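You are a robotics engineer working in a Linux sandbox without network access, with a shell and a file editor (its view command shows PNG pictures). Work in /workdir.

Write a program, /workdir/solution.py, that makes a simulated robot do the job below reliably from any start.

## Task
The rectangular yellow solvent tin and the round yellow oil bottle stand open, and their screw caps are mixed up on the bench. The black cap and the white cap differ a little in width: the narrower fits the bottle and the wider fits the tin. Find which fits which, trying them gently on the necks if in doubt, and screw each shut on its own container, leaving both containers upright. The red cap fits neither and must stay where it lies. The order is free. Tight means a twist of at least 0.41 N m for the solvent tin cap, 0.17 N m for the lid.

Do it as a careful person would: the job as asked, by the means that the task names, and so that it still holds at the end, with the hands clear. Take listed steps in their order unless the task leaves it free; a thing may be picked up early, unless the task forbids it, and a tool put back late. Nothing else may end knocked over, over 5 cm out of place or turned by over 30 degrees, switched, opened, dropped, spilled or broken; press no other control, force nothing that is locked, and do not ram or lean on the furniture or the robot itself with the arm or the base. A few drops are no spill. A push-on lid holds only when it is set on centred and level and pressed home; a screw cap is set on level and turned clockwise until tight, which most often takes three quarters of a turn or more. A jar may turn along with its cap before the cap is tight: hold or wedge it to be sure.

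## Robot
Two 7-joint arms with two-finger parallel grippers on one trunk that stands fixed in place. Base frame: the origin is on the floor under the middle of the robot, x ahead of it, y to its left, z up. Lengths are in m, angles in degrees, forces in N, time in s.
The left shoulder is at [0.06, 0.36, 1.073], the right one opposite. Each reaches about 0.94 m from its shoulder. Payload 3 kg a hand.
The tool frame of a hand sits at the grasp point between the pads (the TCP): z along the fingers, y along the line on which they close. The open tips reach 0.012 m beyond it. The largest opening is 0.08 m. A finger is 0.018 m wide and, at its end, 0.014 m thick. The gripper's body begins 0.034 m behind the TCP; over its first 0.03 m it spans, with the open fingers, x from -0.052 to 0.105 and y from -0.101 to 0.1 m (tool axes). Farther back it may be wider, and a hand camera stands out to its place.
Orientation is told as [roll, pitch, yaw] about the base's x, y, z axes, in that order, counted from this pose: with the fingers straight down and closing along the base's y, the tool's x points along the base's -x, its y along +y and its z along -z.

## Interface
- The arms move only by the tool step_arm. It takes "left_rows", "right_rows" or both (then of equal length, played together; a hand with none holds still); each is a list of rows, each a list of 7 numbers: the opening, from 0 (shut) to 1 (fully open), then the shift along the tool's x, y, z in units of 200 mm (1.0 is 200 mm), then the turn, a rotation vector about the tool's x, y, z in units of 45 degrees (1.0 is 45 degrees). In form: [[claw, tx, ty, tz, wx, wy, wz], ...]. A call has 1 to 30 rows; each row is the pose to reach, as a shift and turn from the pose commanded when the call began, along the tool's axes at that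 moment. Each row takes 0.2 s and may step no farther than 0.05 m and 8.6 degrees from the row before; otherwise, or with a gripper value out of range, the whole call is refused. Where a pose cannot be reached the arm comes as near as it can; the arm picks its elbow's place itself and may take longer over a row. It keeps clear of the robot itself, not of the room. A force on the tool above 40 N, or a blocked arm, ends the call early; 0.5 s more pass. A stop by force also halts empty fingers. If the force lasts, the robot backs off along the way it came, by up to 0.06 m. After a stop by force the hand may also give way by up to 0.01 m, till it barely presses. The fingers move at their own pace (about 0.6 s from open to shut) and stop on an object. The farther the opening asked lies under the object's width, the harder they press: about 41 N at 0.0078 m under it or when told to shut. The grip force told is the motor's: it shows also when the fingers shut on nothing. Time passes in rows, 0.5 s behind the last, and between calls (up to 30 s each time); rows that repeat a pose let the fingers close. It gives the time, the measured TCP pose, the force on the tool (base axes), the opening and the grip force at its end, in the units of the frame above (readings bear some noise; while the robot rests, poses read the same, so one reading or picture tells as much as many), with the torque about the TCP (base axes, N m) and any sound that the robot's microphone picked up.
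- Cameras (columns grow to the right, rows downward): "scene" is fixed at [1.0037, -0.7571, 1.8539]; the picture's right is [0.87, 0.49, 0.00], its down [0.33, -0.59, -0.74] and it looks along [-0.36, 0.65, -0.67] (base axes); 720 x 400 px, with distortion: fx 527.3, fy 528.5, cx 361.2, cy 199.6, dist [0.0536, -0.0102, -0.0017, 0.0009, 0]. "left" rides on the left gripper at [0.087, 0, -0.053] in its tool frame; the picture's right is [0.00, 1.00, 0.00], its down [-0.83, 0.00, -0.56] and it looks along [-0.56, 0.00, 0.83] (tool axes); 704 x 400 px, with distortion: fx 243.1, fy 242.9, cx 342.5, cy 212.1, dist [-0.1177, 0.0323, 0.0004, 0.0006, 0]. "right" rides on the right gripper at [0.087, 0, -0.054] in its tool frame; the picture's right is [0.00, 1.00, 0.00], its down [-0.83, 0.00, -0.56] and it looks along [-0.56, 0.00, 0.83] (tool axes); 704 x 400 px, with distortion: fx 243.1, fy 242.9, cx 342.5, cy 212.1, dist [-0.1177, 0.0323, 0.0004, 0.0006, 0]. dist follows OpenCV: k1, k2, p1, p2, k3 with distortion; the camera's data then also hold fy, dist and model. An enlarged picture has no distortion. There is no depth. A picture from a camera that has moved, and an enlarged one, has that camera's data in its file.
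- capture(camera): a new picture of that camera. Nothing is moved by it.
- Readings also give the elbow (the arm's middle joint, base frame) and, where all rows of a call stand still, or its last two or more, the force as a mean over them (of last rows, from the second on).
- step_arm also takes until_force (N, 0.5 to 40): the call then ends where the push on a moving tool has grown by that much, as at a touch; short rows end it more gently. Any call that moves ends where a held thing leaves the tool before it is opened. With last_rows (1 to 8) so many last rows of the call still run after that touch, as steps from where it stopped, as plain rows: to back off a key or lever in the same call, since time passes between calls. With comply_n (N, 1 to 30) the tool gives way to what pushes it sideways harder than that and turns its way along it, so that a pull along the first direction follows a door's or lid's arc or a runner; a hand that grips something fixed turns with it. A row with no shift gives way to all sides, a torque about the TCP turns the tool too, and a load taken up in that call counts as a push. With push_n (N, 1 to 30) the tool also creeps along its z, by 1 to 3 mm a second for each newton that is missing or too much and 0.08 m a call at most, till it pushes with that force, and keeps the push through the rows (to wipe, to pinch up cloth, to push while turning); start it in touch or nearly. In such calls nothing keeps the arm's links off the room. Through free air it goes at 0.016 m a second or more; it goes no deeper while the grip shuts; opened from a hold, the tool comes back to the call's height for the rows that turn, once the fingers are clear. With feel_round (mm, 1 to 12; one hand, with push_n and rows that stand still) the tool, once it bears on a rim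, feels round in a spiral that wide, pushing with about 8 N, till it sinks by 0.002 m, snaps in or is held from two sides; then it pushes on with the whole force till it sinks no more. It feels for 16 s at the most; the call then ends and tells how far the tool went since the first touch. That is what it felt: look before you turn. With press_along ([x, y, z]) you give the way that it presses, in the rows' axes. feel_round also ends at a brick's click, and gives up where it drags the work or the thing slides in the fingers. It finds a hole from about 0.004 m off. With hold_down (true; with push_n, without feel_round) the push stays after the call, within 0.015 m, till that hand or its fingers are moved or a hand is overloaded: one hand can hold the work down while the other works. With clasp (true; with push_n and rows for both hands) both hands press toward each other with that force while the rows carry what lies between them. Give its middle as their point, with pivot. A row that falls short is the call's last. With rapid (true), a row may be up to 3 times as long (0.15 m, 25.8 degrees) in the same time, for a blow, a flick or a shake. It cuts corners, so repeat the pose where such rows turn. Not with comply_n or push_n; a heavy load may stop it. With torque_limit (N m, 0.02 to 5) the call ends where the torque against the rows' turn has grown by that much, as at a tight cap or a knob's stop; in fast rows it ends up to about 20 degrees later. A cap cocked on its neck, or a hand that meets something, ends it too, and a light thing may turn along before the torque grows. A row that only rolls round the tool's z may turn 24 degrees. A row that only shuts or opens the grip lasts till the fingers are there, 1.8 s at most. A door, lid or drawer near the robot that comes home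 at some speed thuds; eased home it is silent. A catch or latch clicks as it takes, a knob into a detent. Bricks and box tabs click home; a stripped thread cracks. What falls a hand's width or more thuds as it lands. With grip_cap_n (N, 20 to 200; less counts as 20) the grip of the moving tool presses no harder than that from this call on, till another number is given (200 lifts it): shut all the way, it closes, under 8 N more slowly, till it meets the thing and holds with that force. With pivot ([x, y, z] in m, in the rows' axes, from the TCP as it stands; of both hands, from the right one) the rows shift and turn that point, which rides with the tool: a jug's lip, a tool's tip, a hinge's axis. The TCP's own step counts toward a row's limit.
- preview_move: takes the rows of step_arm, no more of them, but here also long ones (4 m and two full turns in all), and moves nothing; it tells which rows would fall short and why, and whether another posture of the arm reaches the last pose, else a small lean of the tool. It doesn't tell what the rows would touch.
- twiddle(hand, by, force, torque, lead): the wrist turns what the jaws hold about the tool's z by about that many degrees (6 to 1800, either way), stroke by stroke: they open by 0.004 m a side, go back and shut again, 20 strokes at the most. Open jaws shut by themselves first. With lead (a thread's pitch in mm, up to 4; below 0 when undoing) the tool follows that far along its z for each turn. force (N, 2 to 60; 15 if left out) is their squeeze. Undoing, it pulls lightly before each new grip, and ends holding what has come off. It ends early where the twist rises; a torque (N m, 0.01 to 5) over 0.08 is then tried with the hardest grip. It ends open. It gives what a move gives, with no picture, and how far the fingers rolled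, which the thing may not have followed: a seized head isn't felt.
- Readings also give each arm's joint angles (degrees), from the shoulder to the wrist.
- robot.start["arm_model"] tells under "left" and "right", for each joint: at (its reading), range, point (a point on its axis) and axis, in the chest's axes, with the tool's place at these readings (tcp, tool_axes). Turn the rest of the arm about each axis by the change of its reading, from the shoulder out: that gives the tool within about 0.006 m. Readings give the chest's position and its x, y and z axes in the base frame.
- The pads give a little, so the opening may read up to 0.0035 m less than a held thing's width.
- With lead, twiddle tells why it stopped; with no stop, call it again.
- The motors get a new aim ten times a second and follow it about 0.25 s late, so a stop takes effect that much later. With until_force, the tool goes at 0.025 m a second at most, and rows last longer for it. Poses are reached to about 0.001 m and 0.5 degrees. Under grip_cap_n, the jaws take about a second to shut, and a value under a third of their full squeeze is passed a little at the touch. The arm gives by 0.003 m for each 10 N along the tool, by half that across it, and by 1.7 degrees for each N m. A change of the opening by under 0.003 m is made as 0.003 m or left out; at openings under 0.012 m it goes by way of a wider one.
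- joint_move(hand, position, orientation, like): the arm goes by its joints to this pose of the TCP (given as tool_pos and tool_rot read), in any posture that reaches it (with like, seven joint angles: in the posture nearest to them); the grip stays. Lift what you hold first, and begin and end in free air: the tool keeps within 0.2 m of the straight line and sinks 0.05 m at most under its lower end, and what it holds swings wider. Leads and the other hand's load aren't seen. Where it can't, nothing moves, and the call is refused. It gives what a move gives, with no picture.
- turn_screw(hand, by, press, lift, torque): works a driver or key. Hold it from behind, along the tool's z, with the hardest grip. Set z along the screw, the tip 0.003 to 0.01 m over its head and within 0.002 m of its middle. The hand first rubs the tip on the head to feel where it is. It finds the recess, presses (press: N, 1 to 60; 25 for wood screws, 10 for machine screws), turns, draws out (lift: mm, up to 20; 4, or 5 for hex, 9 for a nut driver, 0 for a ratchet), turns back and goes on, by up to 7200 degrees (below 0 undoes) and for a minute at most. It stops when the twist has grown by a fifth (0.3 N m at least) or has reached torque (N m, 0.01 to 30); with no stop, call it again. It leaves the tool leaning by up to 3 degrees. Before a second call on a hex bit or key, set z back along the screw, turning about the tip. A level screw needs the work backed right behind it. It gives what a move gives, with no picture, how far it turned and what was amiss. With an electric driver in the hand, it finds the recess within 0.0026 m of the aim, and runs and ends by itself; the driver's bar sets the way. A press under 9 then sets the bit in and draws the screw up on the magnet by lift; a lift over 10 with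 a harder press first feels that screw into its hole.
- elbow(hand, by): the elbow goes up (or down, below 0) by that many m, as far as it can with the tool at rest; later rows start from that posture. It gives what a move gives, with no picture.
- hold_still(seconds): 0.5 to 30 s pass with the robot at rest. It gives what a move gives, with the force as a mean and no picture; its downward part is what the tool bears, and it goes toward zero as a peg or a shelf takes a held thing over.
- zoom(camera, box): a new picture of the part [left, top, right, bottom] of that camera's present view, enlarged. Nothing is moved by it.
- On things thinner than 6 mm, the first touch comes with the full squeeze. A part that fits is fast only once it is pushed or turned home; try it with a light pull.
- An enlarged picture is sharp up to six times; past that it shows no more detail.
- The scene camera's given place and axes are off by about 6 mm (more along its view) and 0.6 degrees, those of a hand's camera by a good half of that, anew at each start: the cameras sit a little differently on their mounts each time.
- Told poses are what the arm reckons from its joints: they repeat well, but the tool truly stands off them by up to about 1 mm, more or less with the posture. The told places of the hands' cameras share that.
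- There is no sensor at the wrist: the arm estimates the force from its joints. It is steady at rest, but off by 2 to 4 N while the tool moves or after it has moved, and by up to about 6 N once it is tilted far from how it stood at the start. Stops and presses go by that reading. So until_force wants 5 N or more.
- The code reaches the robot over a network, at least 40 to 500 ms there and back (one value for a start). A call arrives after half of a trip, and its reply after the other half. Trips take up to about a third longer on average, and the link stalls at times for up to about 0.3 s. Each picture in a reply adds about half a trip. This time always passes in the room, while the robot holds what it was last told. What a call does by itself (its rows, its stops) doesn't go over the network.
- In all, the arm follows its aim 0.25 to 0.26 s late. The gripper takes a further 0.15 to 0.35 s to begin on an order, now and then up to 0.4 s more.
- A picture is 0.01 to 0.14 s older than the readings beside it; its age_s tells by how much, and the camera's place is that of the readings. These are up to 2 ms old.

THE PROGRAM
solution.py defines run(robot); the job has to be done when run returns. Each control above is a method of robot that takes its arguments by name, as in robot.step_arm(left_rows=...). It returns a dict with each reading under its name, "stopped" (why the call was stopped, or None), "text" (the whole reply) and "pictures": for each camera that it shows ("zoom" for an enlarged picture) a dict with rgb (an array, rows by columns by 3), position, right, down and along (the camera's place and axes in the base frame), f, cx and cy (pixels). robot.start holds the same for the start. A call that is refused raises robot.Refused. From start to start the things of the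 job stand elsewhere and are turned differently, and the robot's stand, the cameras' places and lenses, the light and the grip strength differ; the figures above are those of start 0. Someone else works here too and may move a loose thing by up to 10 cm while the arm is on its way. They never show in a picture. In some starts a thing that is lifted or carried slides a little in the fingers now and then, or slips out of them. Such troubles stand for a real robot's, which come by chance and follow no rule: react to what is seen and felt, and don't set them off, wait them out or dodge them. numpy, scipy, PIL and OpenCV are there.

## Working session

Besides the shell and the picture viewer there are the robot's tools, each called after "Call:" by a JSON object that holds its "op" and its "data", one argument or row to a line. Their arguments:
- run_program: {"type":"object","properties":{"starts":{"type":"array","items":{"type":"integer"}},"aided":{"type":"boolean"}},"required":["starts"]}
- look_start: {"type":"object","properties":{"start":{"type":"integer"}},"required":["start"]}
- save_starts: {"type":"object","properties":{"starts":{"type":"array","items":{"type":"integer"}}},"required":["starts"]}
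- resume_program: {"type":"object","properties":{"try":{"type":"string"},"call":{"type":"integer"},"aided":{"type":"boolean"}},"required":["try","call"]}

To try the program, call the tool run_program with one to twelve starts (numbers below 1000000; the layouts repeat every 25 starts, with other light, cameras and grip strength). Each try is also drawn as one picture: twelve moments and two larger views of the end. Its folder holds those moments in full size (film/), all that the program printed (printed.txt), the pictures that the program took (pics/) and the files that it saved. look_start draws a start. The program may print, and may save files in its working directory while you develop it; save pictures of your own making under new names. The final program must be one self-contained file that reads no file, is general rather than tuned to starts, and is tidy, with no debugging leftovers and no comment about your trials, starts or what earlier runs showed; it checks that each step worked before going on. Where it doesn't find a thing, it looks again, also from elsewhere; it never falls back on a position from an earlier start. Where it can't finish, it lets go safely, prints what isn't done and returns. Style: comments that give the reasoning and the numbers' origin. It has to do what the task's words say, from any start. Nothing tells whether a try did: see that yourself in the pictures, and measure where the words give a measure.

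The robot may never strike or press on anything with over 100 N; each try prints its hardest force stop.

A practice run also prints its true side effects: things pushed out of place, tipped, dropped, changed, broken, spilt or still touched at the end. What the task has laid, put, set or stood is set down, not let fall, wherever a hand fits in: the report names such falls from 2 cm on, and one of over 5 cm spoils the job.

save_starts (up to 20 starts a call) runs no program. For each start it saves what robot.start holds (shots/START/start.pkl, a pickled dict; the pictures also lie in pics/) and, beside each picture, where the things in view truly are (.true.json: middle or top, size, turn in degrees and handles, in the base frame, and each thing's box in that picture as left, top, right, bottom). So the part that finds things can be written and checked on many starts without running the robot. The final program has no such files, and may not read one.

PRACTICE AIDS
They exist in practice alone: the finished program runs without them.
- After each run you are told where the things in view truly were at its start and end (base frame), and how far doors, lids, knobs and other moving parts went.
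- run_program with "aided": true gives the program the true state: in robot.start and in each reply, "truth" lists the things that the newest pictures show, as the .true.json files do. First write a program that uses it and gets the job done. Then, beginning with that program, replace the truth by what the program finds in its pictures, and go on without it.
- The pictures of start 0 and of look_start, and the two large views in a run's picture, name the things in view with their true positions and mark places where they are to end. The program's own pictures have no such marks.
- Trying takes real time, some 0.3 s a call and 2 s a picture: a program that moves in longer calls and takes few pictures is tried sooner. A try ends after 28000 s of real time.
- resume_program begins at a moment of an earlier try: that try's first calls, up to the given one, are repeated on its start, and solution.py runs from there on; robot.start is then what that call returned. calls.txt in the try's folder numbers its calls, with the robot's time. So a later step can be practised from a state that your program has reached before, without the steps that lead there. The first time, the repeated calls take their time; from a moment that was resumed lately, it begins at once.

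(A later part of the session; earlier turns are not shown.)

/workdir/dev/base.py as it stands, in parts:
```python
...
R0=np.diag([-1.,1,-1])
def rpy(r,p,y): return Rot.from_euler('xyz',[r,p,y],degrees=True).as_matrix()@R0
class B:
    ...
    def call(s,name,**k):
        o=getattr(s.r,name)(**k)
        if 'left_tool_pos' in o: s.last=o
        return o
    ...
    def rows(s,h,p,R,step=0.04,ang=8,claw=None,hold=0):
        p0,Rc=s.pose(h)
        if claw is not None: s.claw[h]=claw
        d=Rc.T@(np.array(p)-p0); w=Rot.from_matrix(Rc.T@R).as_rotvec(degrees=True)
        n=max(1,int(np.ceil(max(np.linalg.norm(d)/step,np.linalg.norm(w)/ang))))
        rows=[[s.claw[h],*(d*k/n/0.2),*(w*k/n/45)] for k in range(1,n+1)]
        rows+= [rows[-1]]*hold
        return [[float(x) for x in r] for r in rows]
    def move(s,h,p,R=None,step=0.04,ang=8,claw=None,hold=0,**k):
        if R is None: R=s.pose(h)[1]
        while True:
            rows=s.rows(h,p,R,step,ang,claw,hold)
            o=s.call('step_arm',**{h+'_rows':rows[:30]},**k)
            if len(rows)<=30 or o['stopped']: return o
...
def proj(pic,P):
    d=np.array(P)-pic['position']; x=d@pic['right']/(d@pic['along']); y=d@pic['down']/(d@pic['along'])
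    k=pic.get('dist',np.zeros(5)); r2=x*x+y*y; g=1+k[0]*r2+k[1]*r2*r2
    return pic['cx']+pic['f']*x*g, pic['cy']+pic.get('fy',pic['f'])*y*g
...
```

View /workdir/v/a.png

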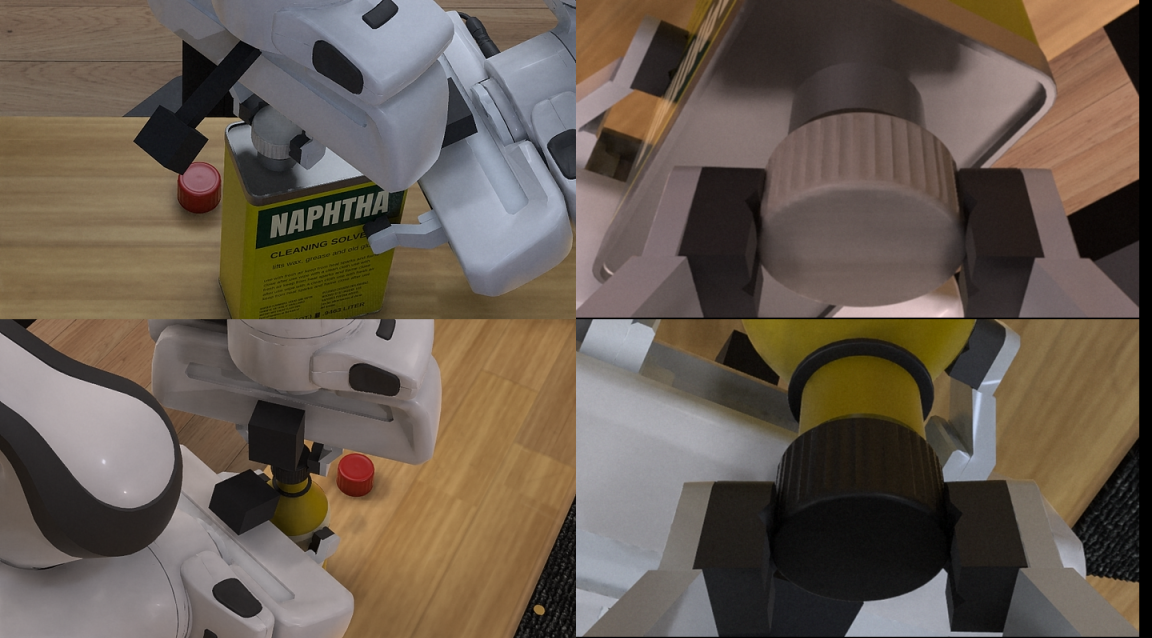

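```bash
cd /workdir; cat > dev/e7.py <<'E'
import json
def dirv(a): return np.array([np.cos(np.radians(a)),np.sin(np.radians(a)),0])
def key(t):
    if 'size' not in t: return None
    n=t['name']
    return {'yellow solvent tin':'tin','lemon oil bottle':'bottle','solvent tin cap':'white','small glass jar':'jar'}.get(n) or (n=='lid' and ('red' if t['size'][0]>0.033 else 'black')) or None
def run(robot):
    b=B(robot); W={}; LOG=[]
    def note(o,tag):
        for t in o.get('truth',[]):
            k=key(t)
            if k:
                if k in W and (np.linalg.norm(np.array(W[k]['centre'])-t['centre'])>0.003):
                    print('MOVED',k,W[k]['centre'],W[k]['yaw'],'->',t['centre'],t['yaw'],'at',tag,b.last['t'],b.last['left_tool_pos'],b.last['right_tool_pos'])
                W[k]=t
    def shot(h,tag,P=None,half=60):
        o=robot.capture(camera=h); note(o,tag); pic=o['pictures'][h]; z=None
        if P is not None:
            u,v=proj(pic,P); u=np.clip(u,half*1.76,704-half*1.76); v=np.clip(v,half,400-half)
            z=robot.zoom(camera=h,box=[int(u-half*1.76),int(v-half),int(u+half*1.76),int(v+half)])['pictures']['zoom']
        LOG.append(dict(tag=tag,hand=h,pic=pic,zoom=z,pos=b.last[h+'_tool_pos'],rot=b.last[h+'_tool_rot'],opening=b.last[h+'_opening'],q=b.last[h+'_joint angles'],truth=dict(W)))
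    def both(pl,pr):
        L=b.rows('left',pl,R0); R=b.rows('right',pr,R0); n=max(len(L),len(R))
        b.call('step_arm',left_rows=L+[L[-1]]*(n-len(L)),right_rows=R+[R[-1]]*(n-len(R)))
    note(robot.start,'start')
    for h in('left','right'): LOG.append(dict(tag='start',hand=h,pic=robot.start['pictures'][h],zoom=None,pos=b.last[h+'_tool_pos'],rot=b.last[h+'_tool_rot'],opening=b.last[h+'_opening'],q=b.last[h+'_joint angles'],truth=dict(W)))
    for yl,yr in((0.42,-0.12),(0.12,-0.42)):
        both([0.64,yl,1.27],[0.64,yr,1.27]); shot('left','survey'); shot('right','survey')
    home={'left':[0.45,0.42,1.2],'right':[0.45,-0.42,1.2]}
    both(home['left'],home['right'])
    for k in('white','black','tin','bottle'):
        def place():
            c=np.array(W[k]['centre']); c[2]=W[k]['foot_top_z'][1]
            return c-0.0275*dirv(W[k]['yaw']) if k=='tin' else c
        c=place(); h='left' if c[1]>0 else 'right'; S=np.array([0.06,0.36 if h=='left' else -0.36,0])
        def near(c):
            d=(c-S)*[1,1,0]; r=np.linalg.norm(d); return S+d*min(1,0.75/r)
        b.move(h,near(c)+[0,0,1.13],R0); shot(h,'hover '+k,c,50); c=place()
        others=[np.array(W[j]['centre'])[:2] for j in('tin','bottle') if j!=k]
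        if k in('tin','bottle'):
            z=1.085 if k=='tin' or np.linalg.norm(others[0]-c[:2])<0.14 else 1.05
            for yaw in(-45,45):
                b.move(h,near(c)+[0,0,z],rpy(0,0,yaw),hold=2); shot(h,'near '+k,place(),45)
        elif min(np.linalg.norm(o-c[:2]) for o in others)>0.15 and np.linalg.norm(others[0]-c[:2]+[0.09,0])>0.17:
            o=min(others,key=lambda o:np.linalg.norm(o-c[:2]))-c[:2]; a=np.degrees(np.arctan2(o[1],o[0])); a=(a+90)%180-90
            b.move(h,near(c)+[0,0,1.13],rpy(0,0,a)); b.move(h,near(c)+[0,0,0.925],rpy(0,0,a),hold=2); shot(h,'near '+k,place(),50); b.move(h,near(c)+[0,0,1.13])
        b.move(h,home[h],R0)
    pickle.dump(LOG,open('log.pkl','wb'))
E
cat dev/base.py dev/e7.py > solution.py
```

```text
(no output)
```

Call:
{"op": "run_program", "data": {
  "starts": [100,101,102,103,104,105,106,108,109,110,111,113],
  "aided": true
}}

```text
start 100: the program ran to its end; ended at 60 s after 40 calls; force stops 0; side effects: none; picture: runs/010_start100/film.png
truly, at the start (base frame, m): yellow solvent tin middle [0.745, 0.043, 0.951], turned 165.0 degrees; lemon oil bottle middle [0.737, -0.18, 0.934], turned -175.0 degrees; lid middle [0.67, 0.137, 0.871], turned -90.0 degrees; lid middle [0.7, 0.357, 0.868], turned -90.0 degrees; small glass jar middle [0.71, -0.35, 0.895], turned -90.0 degrees; solvent tin cap middle [0.7, -0.063, 0.867], turned -90.0 degrees
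truly, at the end (base frame, m): yellow solvent tin middle [0.745, 0.043, 0.951], turned 165.0 degrees; lemon oil bottle middle [0.737, -0.18, 0.934], turned -175.0 degrees; small glass jar middle [0.71, -0.35, 0.895], turned -90.0 degrees; lid middle [0.7, 0.357, 0.868], turned -90.0 degrees; spare pickup middle [0.735, -0.45, 0.868], turned -98.0 degrees

start 101: the program ran to its end; ended at 50 s after 35 calls; force stops 0; side effects: none; picture: runs/010_start101/film.png
truly, at the start (base frame, m): yellow solvent tin middle [0.655, 0.149, 0.951], turned -113.0 degrees; lemon oil bottle middle [0.809, -0.229, 0.934], turned 131.0 degrees; lid middle [0.7, 0.26, 0.868], turned -90.0 degrees; lid middle [0.67, 0.04, 0.871], turned -90.0 degrees; solvent tin cap middle [0.7, -0.16, 0.867], turned -90.0 degrees; small glass jar middle [0.71, -0.4, 0.895], turned -90.0 degrees
truly, at the end (base frame, m): yellow solvent tin middle [0.655, 0.149, 0.951], turned -113.0 degrees; lemon oil bottle middle [0.809, -0.229, 0.934], turned 131.0 degrees; small glass jar middle [0.71, -0.4, 0.895], turned -90.0 degrees; lid middle [0.7, 0.26, 0.868], turned -90.0 degrees; spare pickup middle [0.735, -0.5, 0.868], turned -98.0 degrees

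start 102: the program ran to its end; ended at 51 s after 35 calls; force stops 0; side effects: none; picture: runs/010_start102/film.png
truly, at the start (base frame, m): yellow solvent tin middle [0.71, 0.245, 0.951], turned -123.0 degrees; lemon oil bottle middle [0.814, -0.085, 0.934], turned -81.0 degrees; solvent tin cap middle [0.7, -0.049, 0.867], turned -90.0 degrees; lid middle [0.67, 0.151, 0.871], turned -90.0 degrees
truly, at the end (base frame, m): yellow solvent tin middle [0.71, 0.245, 0.951], turned -123.0 degrees; lemon oil bottle middle [0.814, -0.085, 0.934], turned -81.0 degrees; small glass jar middle [0.71, -0.4, 0.895], turned -90.0 degrees; lid middle [0.7, 0.371, 0.868], turned -90.0 degrees; spare pickup middle [0.735, -0.5, 0.868], turned -98.0 degrees

start 103: the program ran to its end; ended at 42 s after 35 calls; force stops 0; side effects: none; picture: runs/010_start103/film.png
truly, at the start (base frame, m): yellow solvent tin middle [0.784, 0.063, 0.951], turned -106.0 degrees; lemon oil bottle middle [0.622, -0.193, 0.934], turned 43.0 degrees; solvent tin cap middle [0.7, -0.299, 0.867], turned -90.0 degrees; lid middle [0.67, -0.099, 0.871], turned -90.0 degrees; small glass jar middle [0.71, -0.45, 0.895], turned -90.0 degrees; lid middle [0.7, 0.121, 0.868], turned -90.0 degrees
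truly, at the end (base frame, m): yellow solvent tin middle [0.784, 0.063, 0.951], turned -106.0 degrees; lemon oil bottle middle [0.622, -0.193, 0.934], turned 43.0 degrees; small glass jar middle [0.71, -0.45, 0.895], turned -90.0 degrees; solvent tin cap middle [0.7, -0.299, 0.867], turned -90.0 degrees

start 104: the program ran to its end; ended at 64 s after 45 calls; force stops 0; side effects: none; picture: runs/010_start104/film.png
truly, at the start (base frame, m): yellow solvent tin middle [0.81, 0.087, 0.951], turned -88.0 degrees; lemon oil bottle middle [0.753, -0.023, 0.934], turned -100.0 degrees; solvent tin cap middle [0.7, -0.171, 0.867], turned -90.0 degrees; small glass jar middle [0.71, -0.4, 0.895], turned -90.0 degrees
truly, at the end (base frame, m): yellow solvent tin middle [0.81, 0.087, 0.951], turned -88.0 degrees; lemon oil bottle middle [0.753, -0.023, 0.934], turned -100.0 degrees; small glass jar middle [0.71, -0.4, 0.895], turned -90.0 degrees; lid middle [0.7, 0.249, 0.868], turned -90.0 degrees; spare pickup middle [0.735, -0.5, 0.868], turned -98.0 degrees

start 105: the program ran to its end; ended at 54 s after 40 calls; force stops 0; side effects: none; picture: runs/010_start105/film.png
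truly, at the start (base frame, m): yellow solvent tin middle [0.811, 0.15, 0.951], turned 64.0 degrees; lemon oil bottle middle [0.867, 0.023, 0.934], turned 53.0 degrees; lid middle [0.75, 0.286, 0.868], turned -90.0 degrees; solvent tin cap middle [0.75, -0.134, 0.867], turned -90.0 degrees
truly, at the end (base frame, m): yellow solvent tin middle [0.811, 0.15, 0.951], turned 64.0 degrees; lemon oil bottle middle [0.867, 0.023, 0.934], turned 53.0 degrees; small glass jar middle [0.76, -0.45, 0.895], turned -90.0 degrees

start 106: the program ran to its end; ended at 63 s after 40 calls; force stops 0; side effects: none; picture: runs/010_start106/film.png
truly, at the start (base frame, m): yellow solvent tin middle [0.719, 0.023, 0.951], turned 15.0 degrees; lemon oil bottle middle [0.76, -0.253, 0.934], turned -178.0 degrees; small glass jar middle [0.66, -0.35, 0.895], turned -90.0 degrees; solvent tin cap middle [0.65, -0.206, 0.867], turned -90.0 degrees; spare pickup middle [0.686, -0.449, 0.868], turned -98.0 degrees; lid middle [0.65, 0.214, 0.868], turned -90.0 degrees
truly, at the end (base frame, m): yellow solvent tin middle [0.719, 0.023, 0.951], turned 15.0 degrees; lemon oil bottle middle [0.76, -0.253, 0.934], turned -178.0 degrees; small glass jar middle [0.66, -0.35, 0.895], turned -90.0 degrees; spare pickup middle [0.686, -0.449, 0.868], turned -98.0 degrees; lid middle [0.65, 0.214, 0.868], turned -90.0 degrees; solvent tin cap middle [0.65, -0.206, 0.867], turned -90.0 degrees
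truly, parts that move: soldering station switch turns from -14 (shut) to 14 (open) degrees: -14 at the start, -14 to -14 on the way, -14 at the end

start 108: the program ran to its end; ended at 65 s after 40 calls; force stops 0; side effects: none; picture: runs/010_start108/film.png
truly, at the start (base frame, m): yellow solvent tin middle [0.752, 0.467, 0.951], turned 20.0 degrees; lemon oil bottle middle [0.75, 0.111, 0.934], turned -3.0 degrees; lid middle [0.7, 0.351, 0.868], turned -90.0 degrees
truly, at the end (base frame, m): yellow solvent tin middle [0.752, 0.467, 0.951], turned 20.0 degrees; lemon oil bottle middle [0.75, 0.111, 0.934], turned -3.0 degrees; small glass jar middle [0.71, -0.4, 0.895], turned -90.0 degrees; lid middle [0.7, 0.351, 0.868], turned -90.0 degrees; spare pickup middle [0.736, -0.499, 0.868], turned -98.0 degrees
truly, parts that move: kitchen scale tare button slides from 0 (shut) to 2 (open) mm: -0 at the start, -0 to -0 on the way, -0 at the end

start 109: the program ran to its end; ended at 57 s after 40 calls; force stops 0; side effects: none; picture: runs/010_start109/film.png
truly, at the start (base frame, m): yellow solvent tin middle [0.777, -0.056, 0.951], turned -78.0 degrees; lemon oil bottle middle [0.633, -0.026, 0.934], turned -62.0 degrees; lid middle [0.7, 0.291, 0.868], turned -90.0 degrees; lid middle [0.67, 0.071, 0.871], turned -90.0 degrees; solvent tin cap middle [0.7, -0.129, 0.867], turned -90.0 degrees; small glass jar middle [0.71, -0.4, 0.895], turned -90.0 degrees
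truly, at the end (base frame, m): yellow solvent tin middle [0.777, -0.056, 0.951], turned -78.0 degrees; lemon oil bottle middle [0.633, -0.026, 0.934], turned -62.0 degrees; small glass jar middle [0.71, -0.4, 0.895], turned -90.0 degrees; lid middle [0.7, 0.291, 0.868], turned -90.0 degrees; spare pickup middle [0.735, -0.5, 0.868], turned -98.0 degrees

start 110: the program ran to its end; ended at 47 s after 35 calls; force stops 0; side effects: none; picture: runs/010_start110/film.png
truly, at the start (base frame, m): yellow solvent tin middle [0.692, 0.152, 0.951], turned 151.0 degrees; lemon oil bottle middle [0.787, -0.112, 0.934], turned 23.0 degrees; solvent tin cap middle [0.713, -0.15, 0.867], turned -90.0 degrees; small glass jar middle [0.76, -0.35, 0.895], turned -90.0 degrees; lid middle [0.683, 0.05, 0.871], turned -90.0 degrees; lid middle [0.713, 0.27, 0.868], turned -90.0 degrees; spare pickup middle [0.785, -0.45, 0.868], turned -98.0 degrees
truly, at the end (base frame, m): yellow solvent tin middle [0.692, 0.152, 0.951], turned 151.0 degrees; lemon oil bottle middle [0.787, -0.112, 0.934], turned 23.0 degrees; small glass jar middle [0.76, -0.35, 0.895], turned -90.0 degrees; lid middle [0.713, 0.27, 0.868], turned -90.0 degrees

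start 111: the program ran to its end; ended at 48 s after 35 calls; force stops 0; side effects: none; picture: runs/010_start111/film.png
truly, at the start (base frame, m): yellow solvent tin middle [0.663, -0.024, 0.951], turned 178.0 degrees; lemon oil bottle middle [0.712, -0.23, 0.934], turned -48.0 degrees; lid middle [0.7, 0.113, 0.868], turned -90.0 degrees; small glass jar middle [0.71, -0.45, 0.895], turned -90.0 degrees; solvent tin cap middle [0.7, -0.307, 0.867], turned -90.0 degrees; spare pickup middle [0.736, -0.549, 0.868], turned -98.0 degrees
truly, at the end (base frame, m): yellow solvent tin middle [0.663, -0.024, 0.951], turned 178.0 degrees; lemon oil bottle middle [0.712, -0.23, 0.934], turned -48.0 degrees; small glass jar middle [0.71, -0.45, 0.895], turned -90.0 degrees; solvent tin cap middle [0.7, -0.307, 0.867], turned -90.0 degrees

start 113: the program ran to its end; ended at 58 s after 35 calls; force stops 0; side effects: none; picture: runs/010_start113/film.png
truly, at the start (base frame, m): yellow solvent tin middle [0.738, 0.22, 0.951], turned 21.0 degrees; lemon oil bottle middle [0.682, -0.1, 0.934], turned 28.0 degrees; small glass jar middle [0.66, -0.35, 0.895], turned -90.0 degrees; solvent tin cap middle [0.65, -0.184, 0.867], turned -90.0 degrees; lid middle [0.65, 0.236, 0.868], turned -90.0 degrees; spare pickup middle [0.685, -0.45, 0.868], turned -98.0 degrees; lid middle [0.62, 0.016, 0.871], turned -90.0 degrees; spare pickup middle [0.745, -0.541, 0.868], turned -78.0 degrees
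truly, at the end (base frame, m): yellow solvent tin middle [0.738, 0.22, 0.951], turned 21.0 degrees; lemon oil bottle middle [0.682, -0.1, 0.934], turned 28.0 degrees; small glass jar middle [0.66, -0.35, 0.895], turned -90.0 degrees; spare pickup middle [0.685, -0.45, 0.868], turned -98.0 degrees; lid middle [0.65, 0.236, 0.868], turned -90.0 degrees
```

```bash
cd /workdir; ls; ls dev runs runs/010_start100; cat dev/base.py; cat dev/kin.py
```

```text
__pycache__
dev
mont.py
pics
runs
shots
solution.py
start0
tab.py
v
dev:
base.py
e1.py
e2.py
e3.py
e4.py
e5.py
e6.py
e7.py
kin.py
mont.py

runs:
003_start0
004_start12
005_start12
006_start5
007_start12
008_start12
008_start7
009_start12
009_start7
010_start100
010_start101
010_start102
010_start103
010_start104
010_start105
010_start106
010_start108
010_start109
010_start110
010_start111
010_start113

runs/010_start100:
calls.txt
film
film.png
log.pkl
pics
printed.txt
solution.py
import numpy as np, cv2, pickle
from scipy.spatial.transform import Rotation as Rot
R0=np.diag([-1.,1,-1])
def rpy(r,p,y): return Rot.from_euler('xyz',[r,p,y],degrees=True).as_matrix()@R0
class B:
    def __init__(s,robot):
        s.r=robot; s.last=robot.start; s.claw={'left':1.,'right':1.}; s.n=0
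    def call(s,name,**k):
        o=getattr(s.r,name)(**k)
        if 'left_tool_pos' in o: s.last=o
        return o
    def pose(s,h): return np.array(s.last[h+'_tool_pos']),rpy(*s.last[h+'_tool_rot'])
    def rows(s,h,p,R,step=0.04,ang=8,claw=None,hold=0):
        p0,Rc=s.pose(h)
        if claw is not None: s.claw[h]=claw
        d=Rc.T@(np.array(p)-p0); w=Rot.from_matrix(Rc.T@R).as_rotvec(degrees=True)
        n=max(1,int(np.ceil(max(np.linalg.norm(d)/step,np.linalg.norm(w)/ang))))
        rows=[[s.claw[h],*(d*k/n/0.2),*(w*k/n/45)] for k in range(1,n+1)]
        rows+= [rows[-1]]*hold
        return [[float(x) for x in r] for r in rows]
    def move(s,h,p,R=None,step=0.04,ang=8,claw=None,hold=0,**k):
        if R is None: R=s.pose(h)[1]
        while True:
            rows=s.rows(h,p,R,step,ang,claw,hold)
            o=s.call('step_arm',**{h+'_rows':rows[:30]},**k)
            if len(rows)<=30 or o['stopped']: return o
    def grip(s,h,c,n=3,**k):
        s.claw[h]=c
        return s.call('step_arm',**{h+'_rows':[[c,0,0,0,0,0,0]]*n},**k)
    def show(s,h,tag=''):
        o=s.last
        print(tag,'t',o['t'],o[h+'_tool_pos'],o[h+'_tool_rot'],'F',o[h+'_ft_force'],'T',o[h+'_wrist_torque'],'op',o[h+'_opening'],o[h+'_finger_force'],'stop',(o['stopped'] or '')[:110])
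    def truth(s,o=None):
        o=o or s.last
        for t in o.get('truth',[]):
            if t['name'] not in('small glass jar','spare pickup'): print('   ',{k:v for k,v in t.items() if k!='box'})
def proj(pic,P):
    d=np.array(P)-pic['position']; x=d@pic['right']/(d@pic['along']); y=d@pic['down']/(d@pic['along'])
    k=pic.get('dist',np.zeros(5)); r2=x*x+y*y; g=1+k[0]*r2+k[1]*r2*r2
    return pic['cx']+pic['f']*x*g, pic['cy']+pic.get('fy',pic['f'])*y*g
def T(o,name,w=None):
    for t in o['truth']:
        if t['name']==name and (w is None or abs(t['size'][0]-w)<0.001): return t
def tr(o,*names):
    for t in o.get('truth',[]):
        if 'size' in t and any(n in t['name'] for n in names) and abs(t['size'][0]-0.035)>0.0005 : print('      ',t['name'][-8:],t['centre'],'yaw',t['yaw'],'tilt',t['tilt'],t['foot_top_z'])
def zoomat(b,cam,P,half):
    pic=b.r.capture(camera=cam)['pictures'][cam]
    u,v=proj(pic,P)
    return b.r.zoom(camera=cam,box=[int(u-half*1.76),int(v-half),int(u+half*1.76),int(v+half)])
def fine(b,h,p,R):
    for i in range(2): b.move(h,p,R,hold=2)
def room(b,h):
    q=b.last[h+'_joint angles'][6]
    return (119-q, q+209) if h=='right' else (q+209,119-q)   # cw, ccw
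def turnrows(c,deg,step):
    n=int(np.ceil(abs(deg)/step)); return [[c,0,0,0,0,0,deg*k/n/45] for k in range(1,n+1)]
def pick(b,h,c):
    R=rpy(0,0,0); p=b.pose(h)[0]
    b.move(h,[p[0],p[1],1.12]); b.move(h,[c[0],c[1],1.12],R,claw=0.7); b.move(h,[c[0],c[1],0.92],R); fine(b,h,[c[0],c[1],0.875],R)
    b.grip(h,0,4); b.show(h,'gripped'); b.move(h,[c[0],c[1],1.12],R)
def spin(b,h,deg):
    while abs(deg)>1:
        d=np.clip(deg,-200,200); b.call('step_arm',**{h+'_rows':turnrows(b.claw[h],d,15)}); deg-=d
import numpy as np
from scipy.spatial.transform import Rotation as Rot
class Arm:
    def __init__(s,model,chest):
        s.at=np.radians(model['at']); s.lo,s.hi=np.radians(model['range']).T
        s.point=np.array(model['point'])+chest; s.axis=np.array(model['axis']); s.axis/=np.linalg.norm(s.axis,axis=1)[:,None]
        s.tcp=np.array(model['tcp'])+chest; s.tool=Rot.from_matrix(np.array(model['tool_axes']).T).as_matrix()
        s.K=np.cross(np.eye(3)[None],s.axis[:,None,:])
        s.K2=s.K@s.K
    def fk(s,q):
        n=len(q); R=np.tile(np.eye(3),(n,1,1)); t=np.zeros((n,3)); P=np.empty((n,7,3)); A=np.empty((n,7,3))
        d=q-s.at
        for j in range(7):
            P[:,j]=R@s.point[j]+t; A[:,j]=R@s.axis[j]
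            R=R@(np.eye(3)+np.sin(d[:,j,None,None])*s.K[j]+(1-np.cos(d[:,j,None,None]))*s.K2[j])
            t=P[:,j]-R@s.point[j]
        return R@s.tcp+t,R@s.tool,P,A
    def ik(s,p,R,q,rest=None,iters=40,margin=0.05,gain=0.1):
        q=q.copy()
        for i in range(iters+1):
            tp,tR,P,A=s.fk(q)
            e=np.c_[p-tp,0.3*Rot.from_matrix(R@tR.transpose(0,2,1)).as_rotvec()]
            if i==iters: break
            J=np.concatenate([np.cross(A,tp[:,None]-P),0.3*A],2).transpose(0,2,1)
            Jp=J.transpose(0,2,1)@np.linalg.inv(J@J.transpose(0,2,1)+1e-4*np.eye(6))
            dq=(Jp@e[...,None])[...,0]
            if rest is not None and i<iters-5:
                g=gain*(rest-q); dq+=g-(Jp@(J@g[...,None]))[...,0]
            dq*=np.minimum(1,0.4/(np.abs(dq).max(1,keepdims=True)+1e-9))
            q=np.clip(q+dq,s.lo+margin,s.hi-margin)
        return q,np.linalg.norm(e,axis=1)
    def spheres(s,q):
        tp,tR,P,A=s.fk(q); S,U,E,W=P[:,0],P[:,2],P[:,3],P[:,5]; z=tR[:,:,2]
        f=A[:,4]*np.sign((A[:,4]*(W-E)).sum(1))[:,None]; a4,a6=A[:,3],A[:,5]
        L=[(S+(U-S)*k,0.065) for k in (0.4,0.6,0.8)]+[(E+k*a4,0.06) for k in(-0.055,0,0.055)]
        L+=[(W-k*f,0.06) for k in (0.32,0.27,0.22)]+[(W-0.16*f+0.06*a6,0.05),(W-0.1*f+0.085*a6,0.042),(W-0.05*f+0.09*a6,0.045),(W+0.08*a6,0.056),(W+0.03*a6,0.058),(W-0.005*a6,0.058)]
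        L+=[(tp-k*z,0.05) for k in (0.24,0.2,0.165,0.135)]
        return np.stack([l[0] for l in L],1),np.array([l[1] for l in L])
def hold_R(az,tilt,up=False):
    a,t=np.radians(az),np.radians(tilt)
    z=np.array([np.cos(a)*np.cos(t),np.sin(a)*np.cos(t),-np.sin(t)]); y=np.array([-np.sin(a),np.cos(a),0])*(-1 if up else 1)
    return np.c_[np.cross(y,z),y,z]
```

```bash
cd /workdir; cat dev/e7.py; cat dev/e6.py; cat tab.py; python3 tab.py | head -40
```

```text
import json
def dirv(a): return np.array([np.cos(np.radians(a)),np.sin(np.radians(a)),0])
def key(t):
    if 'size' not in t: return None
    n=t['name']
    return {'yellow solvent tin':'tin','lemon oil bottle':'bottle','solvent tin cap':'white','small glass jar':'jar'}.get(n) or (n=='lid' and ('red' if t['size'][0]>0.033 else 'black')) or None
def run(robot):
    b=B(robot); W={}; LOG=[]
    def note(o,tag):
        for t in o.get('truth',[]):
            k=key(t)
            if k:
                if k in W and (np.linalg.norm(np.array(W[k]['centre'])-t['centre'])>0.003):
                    print('MOVED',k,W[k]['centre'],W[k]['yaw'],'->',t['centre'],t['yaw'],'at',tag,b.last['t'],b.last['left_tool_pos'],b.last['right_tool_pos'])
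                W[k]=t
    def shot(h,tag,P=None,half=60):
        o=robot.capture(camera=h); note(o,tag); pic=o['pictures'][h]; z=None
        if P is not None:
            u,v=proj(pic,P); u=np.clip(u,half*1.76,704-half*1.76); v=np.clip(v,half,400-half)
            z=robot.zoom(camera=h,box=[int(u-half*1.76),int(v-half),int(u+half*1.76),int(v+half)])['pictures']['zoom']
        LOG.append(dict(tag=tag,hand=h,pic=pic,zoom=z,pos=b.last[h+'_tool_pos'],rot=b.last[h+'_tool_rot'],opening=b.last[h+'_opening'],q=b.last[h+'_joint angles'],truth=dict(W)))
    def both(pl,pr):
        L=b.rows('left',pl,R0); R=b.rows('right',pr,R0); n=max(len(L),len(R))
        b.call('step_arm',left_rows=L+[L[-1]]*(n-len(L)),right_rows=R+[R[-1]]*(n-len(R)))
    note(robot.start,'start')
    for h in('left','right'): LOG.append(dict(tag='start',hand=h,pic=robot.start['pictures'][h],zoom=None,pos=b.last[h+'_tool_pos'],rot=b.last[h+'_tool_rot'],opening=b.last[h+'_opening'],q=b.last[h+'_joint angles'],truth=dict(W)))
    for yl,yr in((0.42,-0.12),(0.12,-0.42)):
        both([0.64,yl,1.27],[0.64,yr,1.27]); shot('left','survey'); shot('right','survey')
    home={'left':[0.45,0.42,1.2],'right':[0.45,-0.42,1.2]}
    both(home['left'],home['right'])
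    for k in('white','black','tin','bottle'):
        def place():
            c=np.array(W[k]['centre']); c[2]=W[k]['foot_top_z'][1]
            return c-0.0275*dirv(W[k]['yaw']) if k=='tin' else c
        c=place(); h='left' if c[1]>0 else 'right'; S=np.array([0.06,0.36 if h=='left' else -0.36,0])
        def near(c):
            d=(c-S)*[1,1,0]; r=np.linalg.norm(d); return S+d*min(1,0.75/r)
        b.move(h,near(c)+[0,0,1.13],R0); shot(h,'hover '+k,c,50); c=place()
        others=[np.array(W[j]['centre'])[:2] for j in('tin','bottle') if j!=k]
        if k in('tin','bottle'):
            z=1.085 if k=='tin' or np.linalg.norm(others[0]-c[:2])<0.14 else 1.05
            for yaw in(-45,45):
                b.move(h,near(c)+[0,0,z],rpy(0,0,yaw),hold=2); shot(h,'near '+k,place(),45)
        elif min(np.linalg.norm(o-c[:2]) for o in others)>0.15 and np.linalg.norm(others[0]-c[:2]+[0.09,0])>0.17:
            o=min(others,key=lambda o:np.linalg.norm(o-c[:2]))-c[:2]; a=np.degrees(np.arctan2(o[1],o[0])); a=(a+90)%180-90
            b.move(h,near(c)+[0,0,1.13],rpy(0,0,a)); b.move(h,near(c)+[0,0,0.925],rpy(0,0,a),hold=2); shot(h,'near '+k,place(),50); b.move(h,near(c)+[0,0,1.13])
        b.move(h,home[h],R0)
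    pickle.dump(LOG,open('log.pkl','wb'))
def hold_R(az,tilt,up=False):
    a,t=np.radians(az),np.radians(tilt)
    z=np.array([np.cos(a)*np.cos(t),np.sin(a)*np.cos(t),-np.sin(t)]); y=np.array([-np.sin(a),np.cos(a),0])*(-1 if up else 1)
    return np.c_[np.cross(y,z),y,z]
def eul(R): return [float(x) for x in Rot.from_matrix(R@R0.T).as_euler('xyz',degrees=True)]
def dirv(a): return np.array([np.cos(np.radians(a)),np.sin(np.radians(a)),0])
def run(robot):
    b=B(robot)
    tin=T(robot.start,'yellow solvent tin'); bot=T(robot.start,'lemon oil bottle')
    if abs(bot['centre'][1]+0.048)<0.01:
        h,g='left','right'; az=75; n=np.array(bot['centre']); top=1.008; nm=('bottle','lid'); c=[0.75,0.29]; G=n-0.004*dirv(az); G[2]=0.953; py=90
    else:
        h,g='right','left'; az=-75; top=1.043; nm=('tin',); c=T(robot.start,'solvent tin cap')['centre']; py=0
        b.move('right',[0.5,-0.36,1.2]); t=np.array(tin['centre'])
        R=rpy(0,0,tin['yaw']); b.move(g,[t[0],t[1],1.12],R); fine(b,g,[t[0],t[1],1.013],R); str((g,'top')); b.grip(g,0,4); str((g,'grip'))
        b.move(g,[t[0],t[1],1.017],R,step=0.002); str((g,'lift')); tr(robot.capture(camera=g),'tin')
        t[0]+=0.02; t[1]-=0.03
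        R=rpy(0,0,105); b.move(g,[t[0],t[1],1.017],R,ang=4); str((g,'turned')); b.move(g,[t[0],t[1],1.013],R,step=0.002); b.grip(g,1,4); b.move(g,[t[0],t[1],1.15],R)
        b.move(g,[0.55,0.2,1.2],rpy(0,0,0))
        o=robot.capture(camera=g); tr(o,'tin'); tin=T(o,'yellow solvent tin'); az=tin['yaw']-180
        G=np.array(tin['centre'])-0.036*dirv(az); G[2]=0.975
    R=hold_R(az,20)
    o=b.call('joint_move',hand=g,position=[float(G[0]),float(G[1]),1.12],orientation=eul(R),like=[17,35,4,98,98,48,-135]); str((g,'jm'))
    b.move(g,G+[0,0,0.06],R); o=b.move(g,G,R,step=0.01); fine(b,g,G,R); str((g,'down'))
    b.grip(g,0,4); str((g,'hold'))
    R=rpy(0,0,py); b.move(h,[c[0],c[1],1.12],R,claw=0.7); b.move(h,[c[0],c[1],0.92],R); fine(b,h,[c[0],c[1],0.875],R)
    b.grip(h,0,4); b.show(h,'gripped'); b.move(h,[c[0],c[1],1.12],R); b.move(h,[c[0],c[1],1.12],rpy(0,0,0))
    y0=az-180+30 if az>0 else az+180+30
    R=rpy(0,0,y0); b.move(h,[n[0],n[1],1.12] if g=='right' else [t[0],t[1],1.12],R)
    o=robot.capture(camera=h); tr(o,*nm)
    if g=='right': n=T(o,'lemon oil bottle')['centre']
    else: tin=T(o,'yellow solvent tin'); n=np.array(tin['centre'])-0.0275*dirv(tin['yaw'])
    fine(b,h,[n[0],n[1],top+0.02],R); b.show(h,'over'); print(b.last[h+'_joint angles'])
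    zoomat(b,'scene',[n[0],n[1],top],70)
    zoomat(b,h,[n[0],n[1],top],60)
    o=b.move(h,[n[0],n[1],top],R,step=0.001,until_force=6); b.show(h,'down')
    p0=b.pose(h)[0]; tot=0; seen=set(b.last.keys())
    def helix(deg,step): return [[0,0,0,r[6]*45/360*0.003/0.2,0,0,r[6]] for r in turnrows(0,deg,step)]
    for s in range(7):
        st=20 if s<3 else 6; L=[]
        for i in range(60//st):
            o=b.call('step_arm',**{h+'_rows':helix(st,3) if tot<270 else turnrows(0,st,3)},**(dict(push_n=5) if s==0 else {})); tot+=st
            L.append('%d:%.2f/%.2f'%(tot,o[h+'_wrist_torque'][2],o[g+'_wrist_torque'][2]))
            new=set(o.keys())-seen; seen|=new
            if new or o['stopped']: print(new,o['text'].split('\n')[-2:])
        print(' '.join(L),o[h+'_tool_pos'],o[h+'_ft_force']); tr(robot.capture(camera=h),nm[-1] if g=='right' else 'tin cap')
        b.grip(h,0.5,4); fine(b,h,p0-[0,0,0.003*min(tot,270)/360],R); b.grip(h,0,4)
    b.grip(h,0.5,4); fine(b,h,p0-[0,0,0.002],rpy(0,0,y0-60)); b.grip(h,0,4); L=[]
    for i in range(15):
        o=b.call('step_arm',**{h+'_rows':turnrows(0,-4,2)}); L.append('%d:%.2f/%.2f'%(-4*i-4,o[h+'_wrist_torque'][2],o[g+'_wrist_torque'][2]))
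    print(' '.join(L)); tr(robot.capture(camera=h),nm[-1] if g=='right' else 'tin cap')
import json,pickle,sys,glob,os
for n in range(40):
    if not os.path.exists(f'shots/{n}'): continue
    s=pickle.load(open(f'shots/{n}/start.pkl','rb'))
    th={}
    for c in ['scene','left','right']:
        for t in json.load(open(f'shots/{n}/pics/000_{c}.true.json'))['things']:
            th.setdefault((t['name'],tuple(t['centre'])),[t,''])[1]+=c[0]
    print('==',n,s['left_tool_pos'],s['left_tool_rot'],s['right_tool_pos'],s['right_tool_rot'],s['chest position'],s['chest axes'][0],s['pictures']['scene']['position'])
    for k,(t,c) in sorted(th.items()):
        print('   ',t['name'],t['centre'],t['size'],t['yaw'],t['foot_top_z'],c, {a:b for a,b in t.items() if a not in('name','centre','size','yaw','foot_top_z','box','tilt')} or '')
== 0 [0.612, 0.2158, 1.2762] [0.0, -0.1, 0.0] [0.4945, -0.262, 1.1757] [0.0, -0.1, 0.0] [0.0003, -0.0, 1.0731] [1.0, -0.0002, 0.0] [ 1.0037 -0.7571  1.8539]
    lemon oil bottle [0.737, -0.18, 0.934] [0.062, 0.062, 0.148] -175.0 [0.86, 1.008] slr 
    lid [0.67, 0.137, 0.871] [0.035, 0.035, 0.022] -90.0 [0.86, 0.882] slr 
    lid [0.7, 0.357, 0.868] [0.03, 0.03, 0.016] -90.0 [0.86, 0.876] slr 
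    small glass jar [0.71, -0.35, 0.895] [0.06, 0.058, 0.07] -90.0 [0.86, 0.93] slr 
    solvent tin cap [0.7, -0.063, 0.867] [0.033, 0.033, 0.014] -90.0 [0.86, 0.874] slr 
    spare pickup [0.735, -0.45, 0.868] [0.084, 0.029, 0.017] -98.0 [0.86, 0.877] slr 
    yellow solvent tin [0.745, 0.043, 0.951] [0.111, 0.061, 0.183] 165.0 [0.86, 1.043] slr 
== 1 [0.4925, 0.1814, 1.2551] [0.0, 0.0, 0.0] [0.4547, -0.2403, 1.1832] [0.0, 0.0, 0.0] [-0.0002, -0.0, 1.0729] [1.0, -0.0002, 0.0] [1.155  0.4721 1.5005]
    lemon oil bottle [0.809, -0.229, 0.934] [0.062, 0.062, 0.148] 131.0 [0.86, 1.008] slr 
    lid [0.67, 0.04, 0.871] [0.035, 0.035, 0.022] -90.0 [0.86, 0.882] slr 
    lid [0.7, 0.26, 0.868] [0.03, 0.03, 0.016] -90.0 [0.86, 0.876] slr 
    small glass jar [0.71, -0.4, 0.895] [0.06, 0.058, 0.07] -90.0 [0.86, 0.93] slr 
    solvent tin cap [0.7, -0.16, 0.867] [0.033, 0.033, 0.014] -90.0 [0.86, 0.874] slr 
    yellow solvent tin [0.655, 0.149, 0.951] [0.111, 0.061, 0.183] -113.0 [0.86, 1.043] slr 
== 2 [0.5159, 0.3518, 1.1848] [0.0, 0.0, 0.0] [0.5748, -0.1449, 1.2061] [0.0, 0.0, 0.0] [0.0, -0.0001, 1.073] [1.0, -0.0002, 0.0] [ 1.1838 -0.3013  1.4771]
    lemon oil bottle [0.814, -0.085, 0.934] [0.062, 0.062, 0.148] -81.0 [0.86, 1.008] slr 
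    lid [0.67, 0.151, 0.871] [0.035, 0.035, 0.022] -90.0 [0.86, 0.882] slr 
    lid [0.7, 0.371, 0.868] [0.03, 0.03, 0.016] -90.0 [0.86, 0.876] slr 
    small glass jar [0.71, -0.4, 0.895] [0.06, 0.058, 0.07] -90.0 [0.86, 0.93] slr 
    solvent tin cap [0.7, -0.049, 0.867] [0.033, 0.033, 0.014] -90.0 [0.86, 0.874] slr 
    yellow solvent tin [0.71, 0.245, 0.951] [0.111, 0.061, 0.183] -123.0 [0.86, 1.043] slr 
== 3 [0.644, 0.1376, 1.214] [-0.1, -0.1, 0.0] [0.593, -0.3668, 1.2187] [0.0, 0.1, 0.1] [-0.0, 0.0001, 1.0729] [1.0, 0.0, 0.0] [ 0.8607 -0.9588  1.7684]
    lemon oil bottle [0.622, -0.193, 0.934] [0.062, 0.062, 0.148] 43.0 [0.86, 1.008] slr 
    lid [0.67, -0.099, 0.871] [0.035, 0.035, 0.022] -90.0 [0.86, 0.882] slr 
    lid [0.7, 0.121, 0.868] [0.03, 0.03, 0.016] -90.0 [0.86, 0.876] slr 
    small glass jar [0.71, -0.45, 0.895] [0.06, 0.058, 0.07] -90.0 [0.86, 0.93] slr 
    solvent tin cap [0.7, -0.299, 0.867] [0.033, 0.033, 0.014] -90.0 [0.86, 0.874] slr 
    spare pickup [0.736, -0.549, 0.868] [0.084, 0.029, 0.017] -98.0 [0.86, 0.877] slr 
    yellow solvent tin [0.784, 0.063, 0.951] [0.111, 0.061, 0.183] -106.0 [0.86, 1.043] slr 
== 4 [0.4782, 0.2733, 1.1967] [0.0, 0.0, 0.0] [0.5845, -0.2111, 1.2409] [-0.1, -0.1, -0.1] [0.0001, -0.0, 1.073] [1.0, -0.0002, 0.0] [0.9509 0.3899 1.6971]
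    lemon oil bottle [0.753, -0.023, 0.934] [0.062, 0.062, 0.148] -100.0 [0.86, 1.008] slr 
    lid [0.67, 0.029, 0.871] [0.035, 0.035, 0.022] -90.0 [0.86, 0.882] slr 
    lid [0.7, 0.249, 0.868] [0.03, 0.03, 0.016] -90.0 [0.86, 0.876] slr 
    small glass jar [0.71, -0.4, 0.895] [0.06, 0.058, 0.07] -90.0 [0.86, 0.93] slr 
    solvent tin cap [0.7, -0.171, 0.867] [0.033, 0.033, 0.014] -90.0 [0.86, 0.874] slr 
    yellow solvent tin [0.81, 0.087, 0.951] [0.111, 0.061, 0.183] -88.0 [0.86, 1.043] slr 
== 5 [0.4458, 0.2579, 1.2777] [0.0, 0.0, 0.0] [0.557, -0.234, 1.2358] [0.1, 0.0, 0.0] [0.0001, 0.0, 1.0729] [1.0, -0.0002, 0.0] [ 0.7986 -0.6454  1.5521]
    lemon oil bottle [0.867, 0.023, 0.934] [0.062, 0.062, 0.148] 53.0 [0.86, 1.008] slr 
    solvent tin cap [0.75, -0.134, 0.867] [0.033, 0.033, 0.014] -90.0 [0.86, 0.874] slr Traceback (most recent call last):
  File "/workdir/tab.py", line 9, in <module>
    print('==',n,s['left_tool_pos'],s['left_tool_rot'],s['right_tool_pos'],s['right_tool_rot'],s['chest position'],s['chest axes'][0],s['pictures']['scene']['position'])
    ~~~~~^^^^^^^^^^^^^^^^^^^^^^^^^^^^^^^^^^^^^^^^^^^^^^^^^^^^^^^^^^^^^^^^^^^^^^^^^^^^^^^^^^^^^^^^^^^^^^^^^^^^^^^^^^^^^^^^^^^^^^^^^^^^^^^^^^^^^^^^^^^^^^^^^^^^^^^^^^^^^^^^
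BrokenPipeError: [Errno 32] Broken pipe
```

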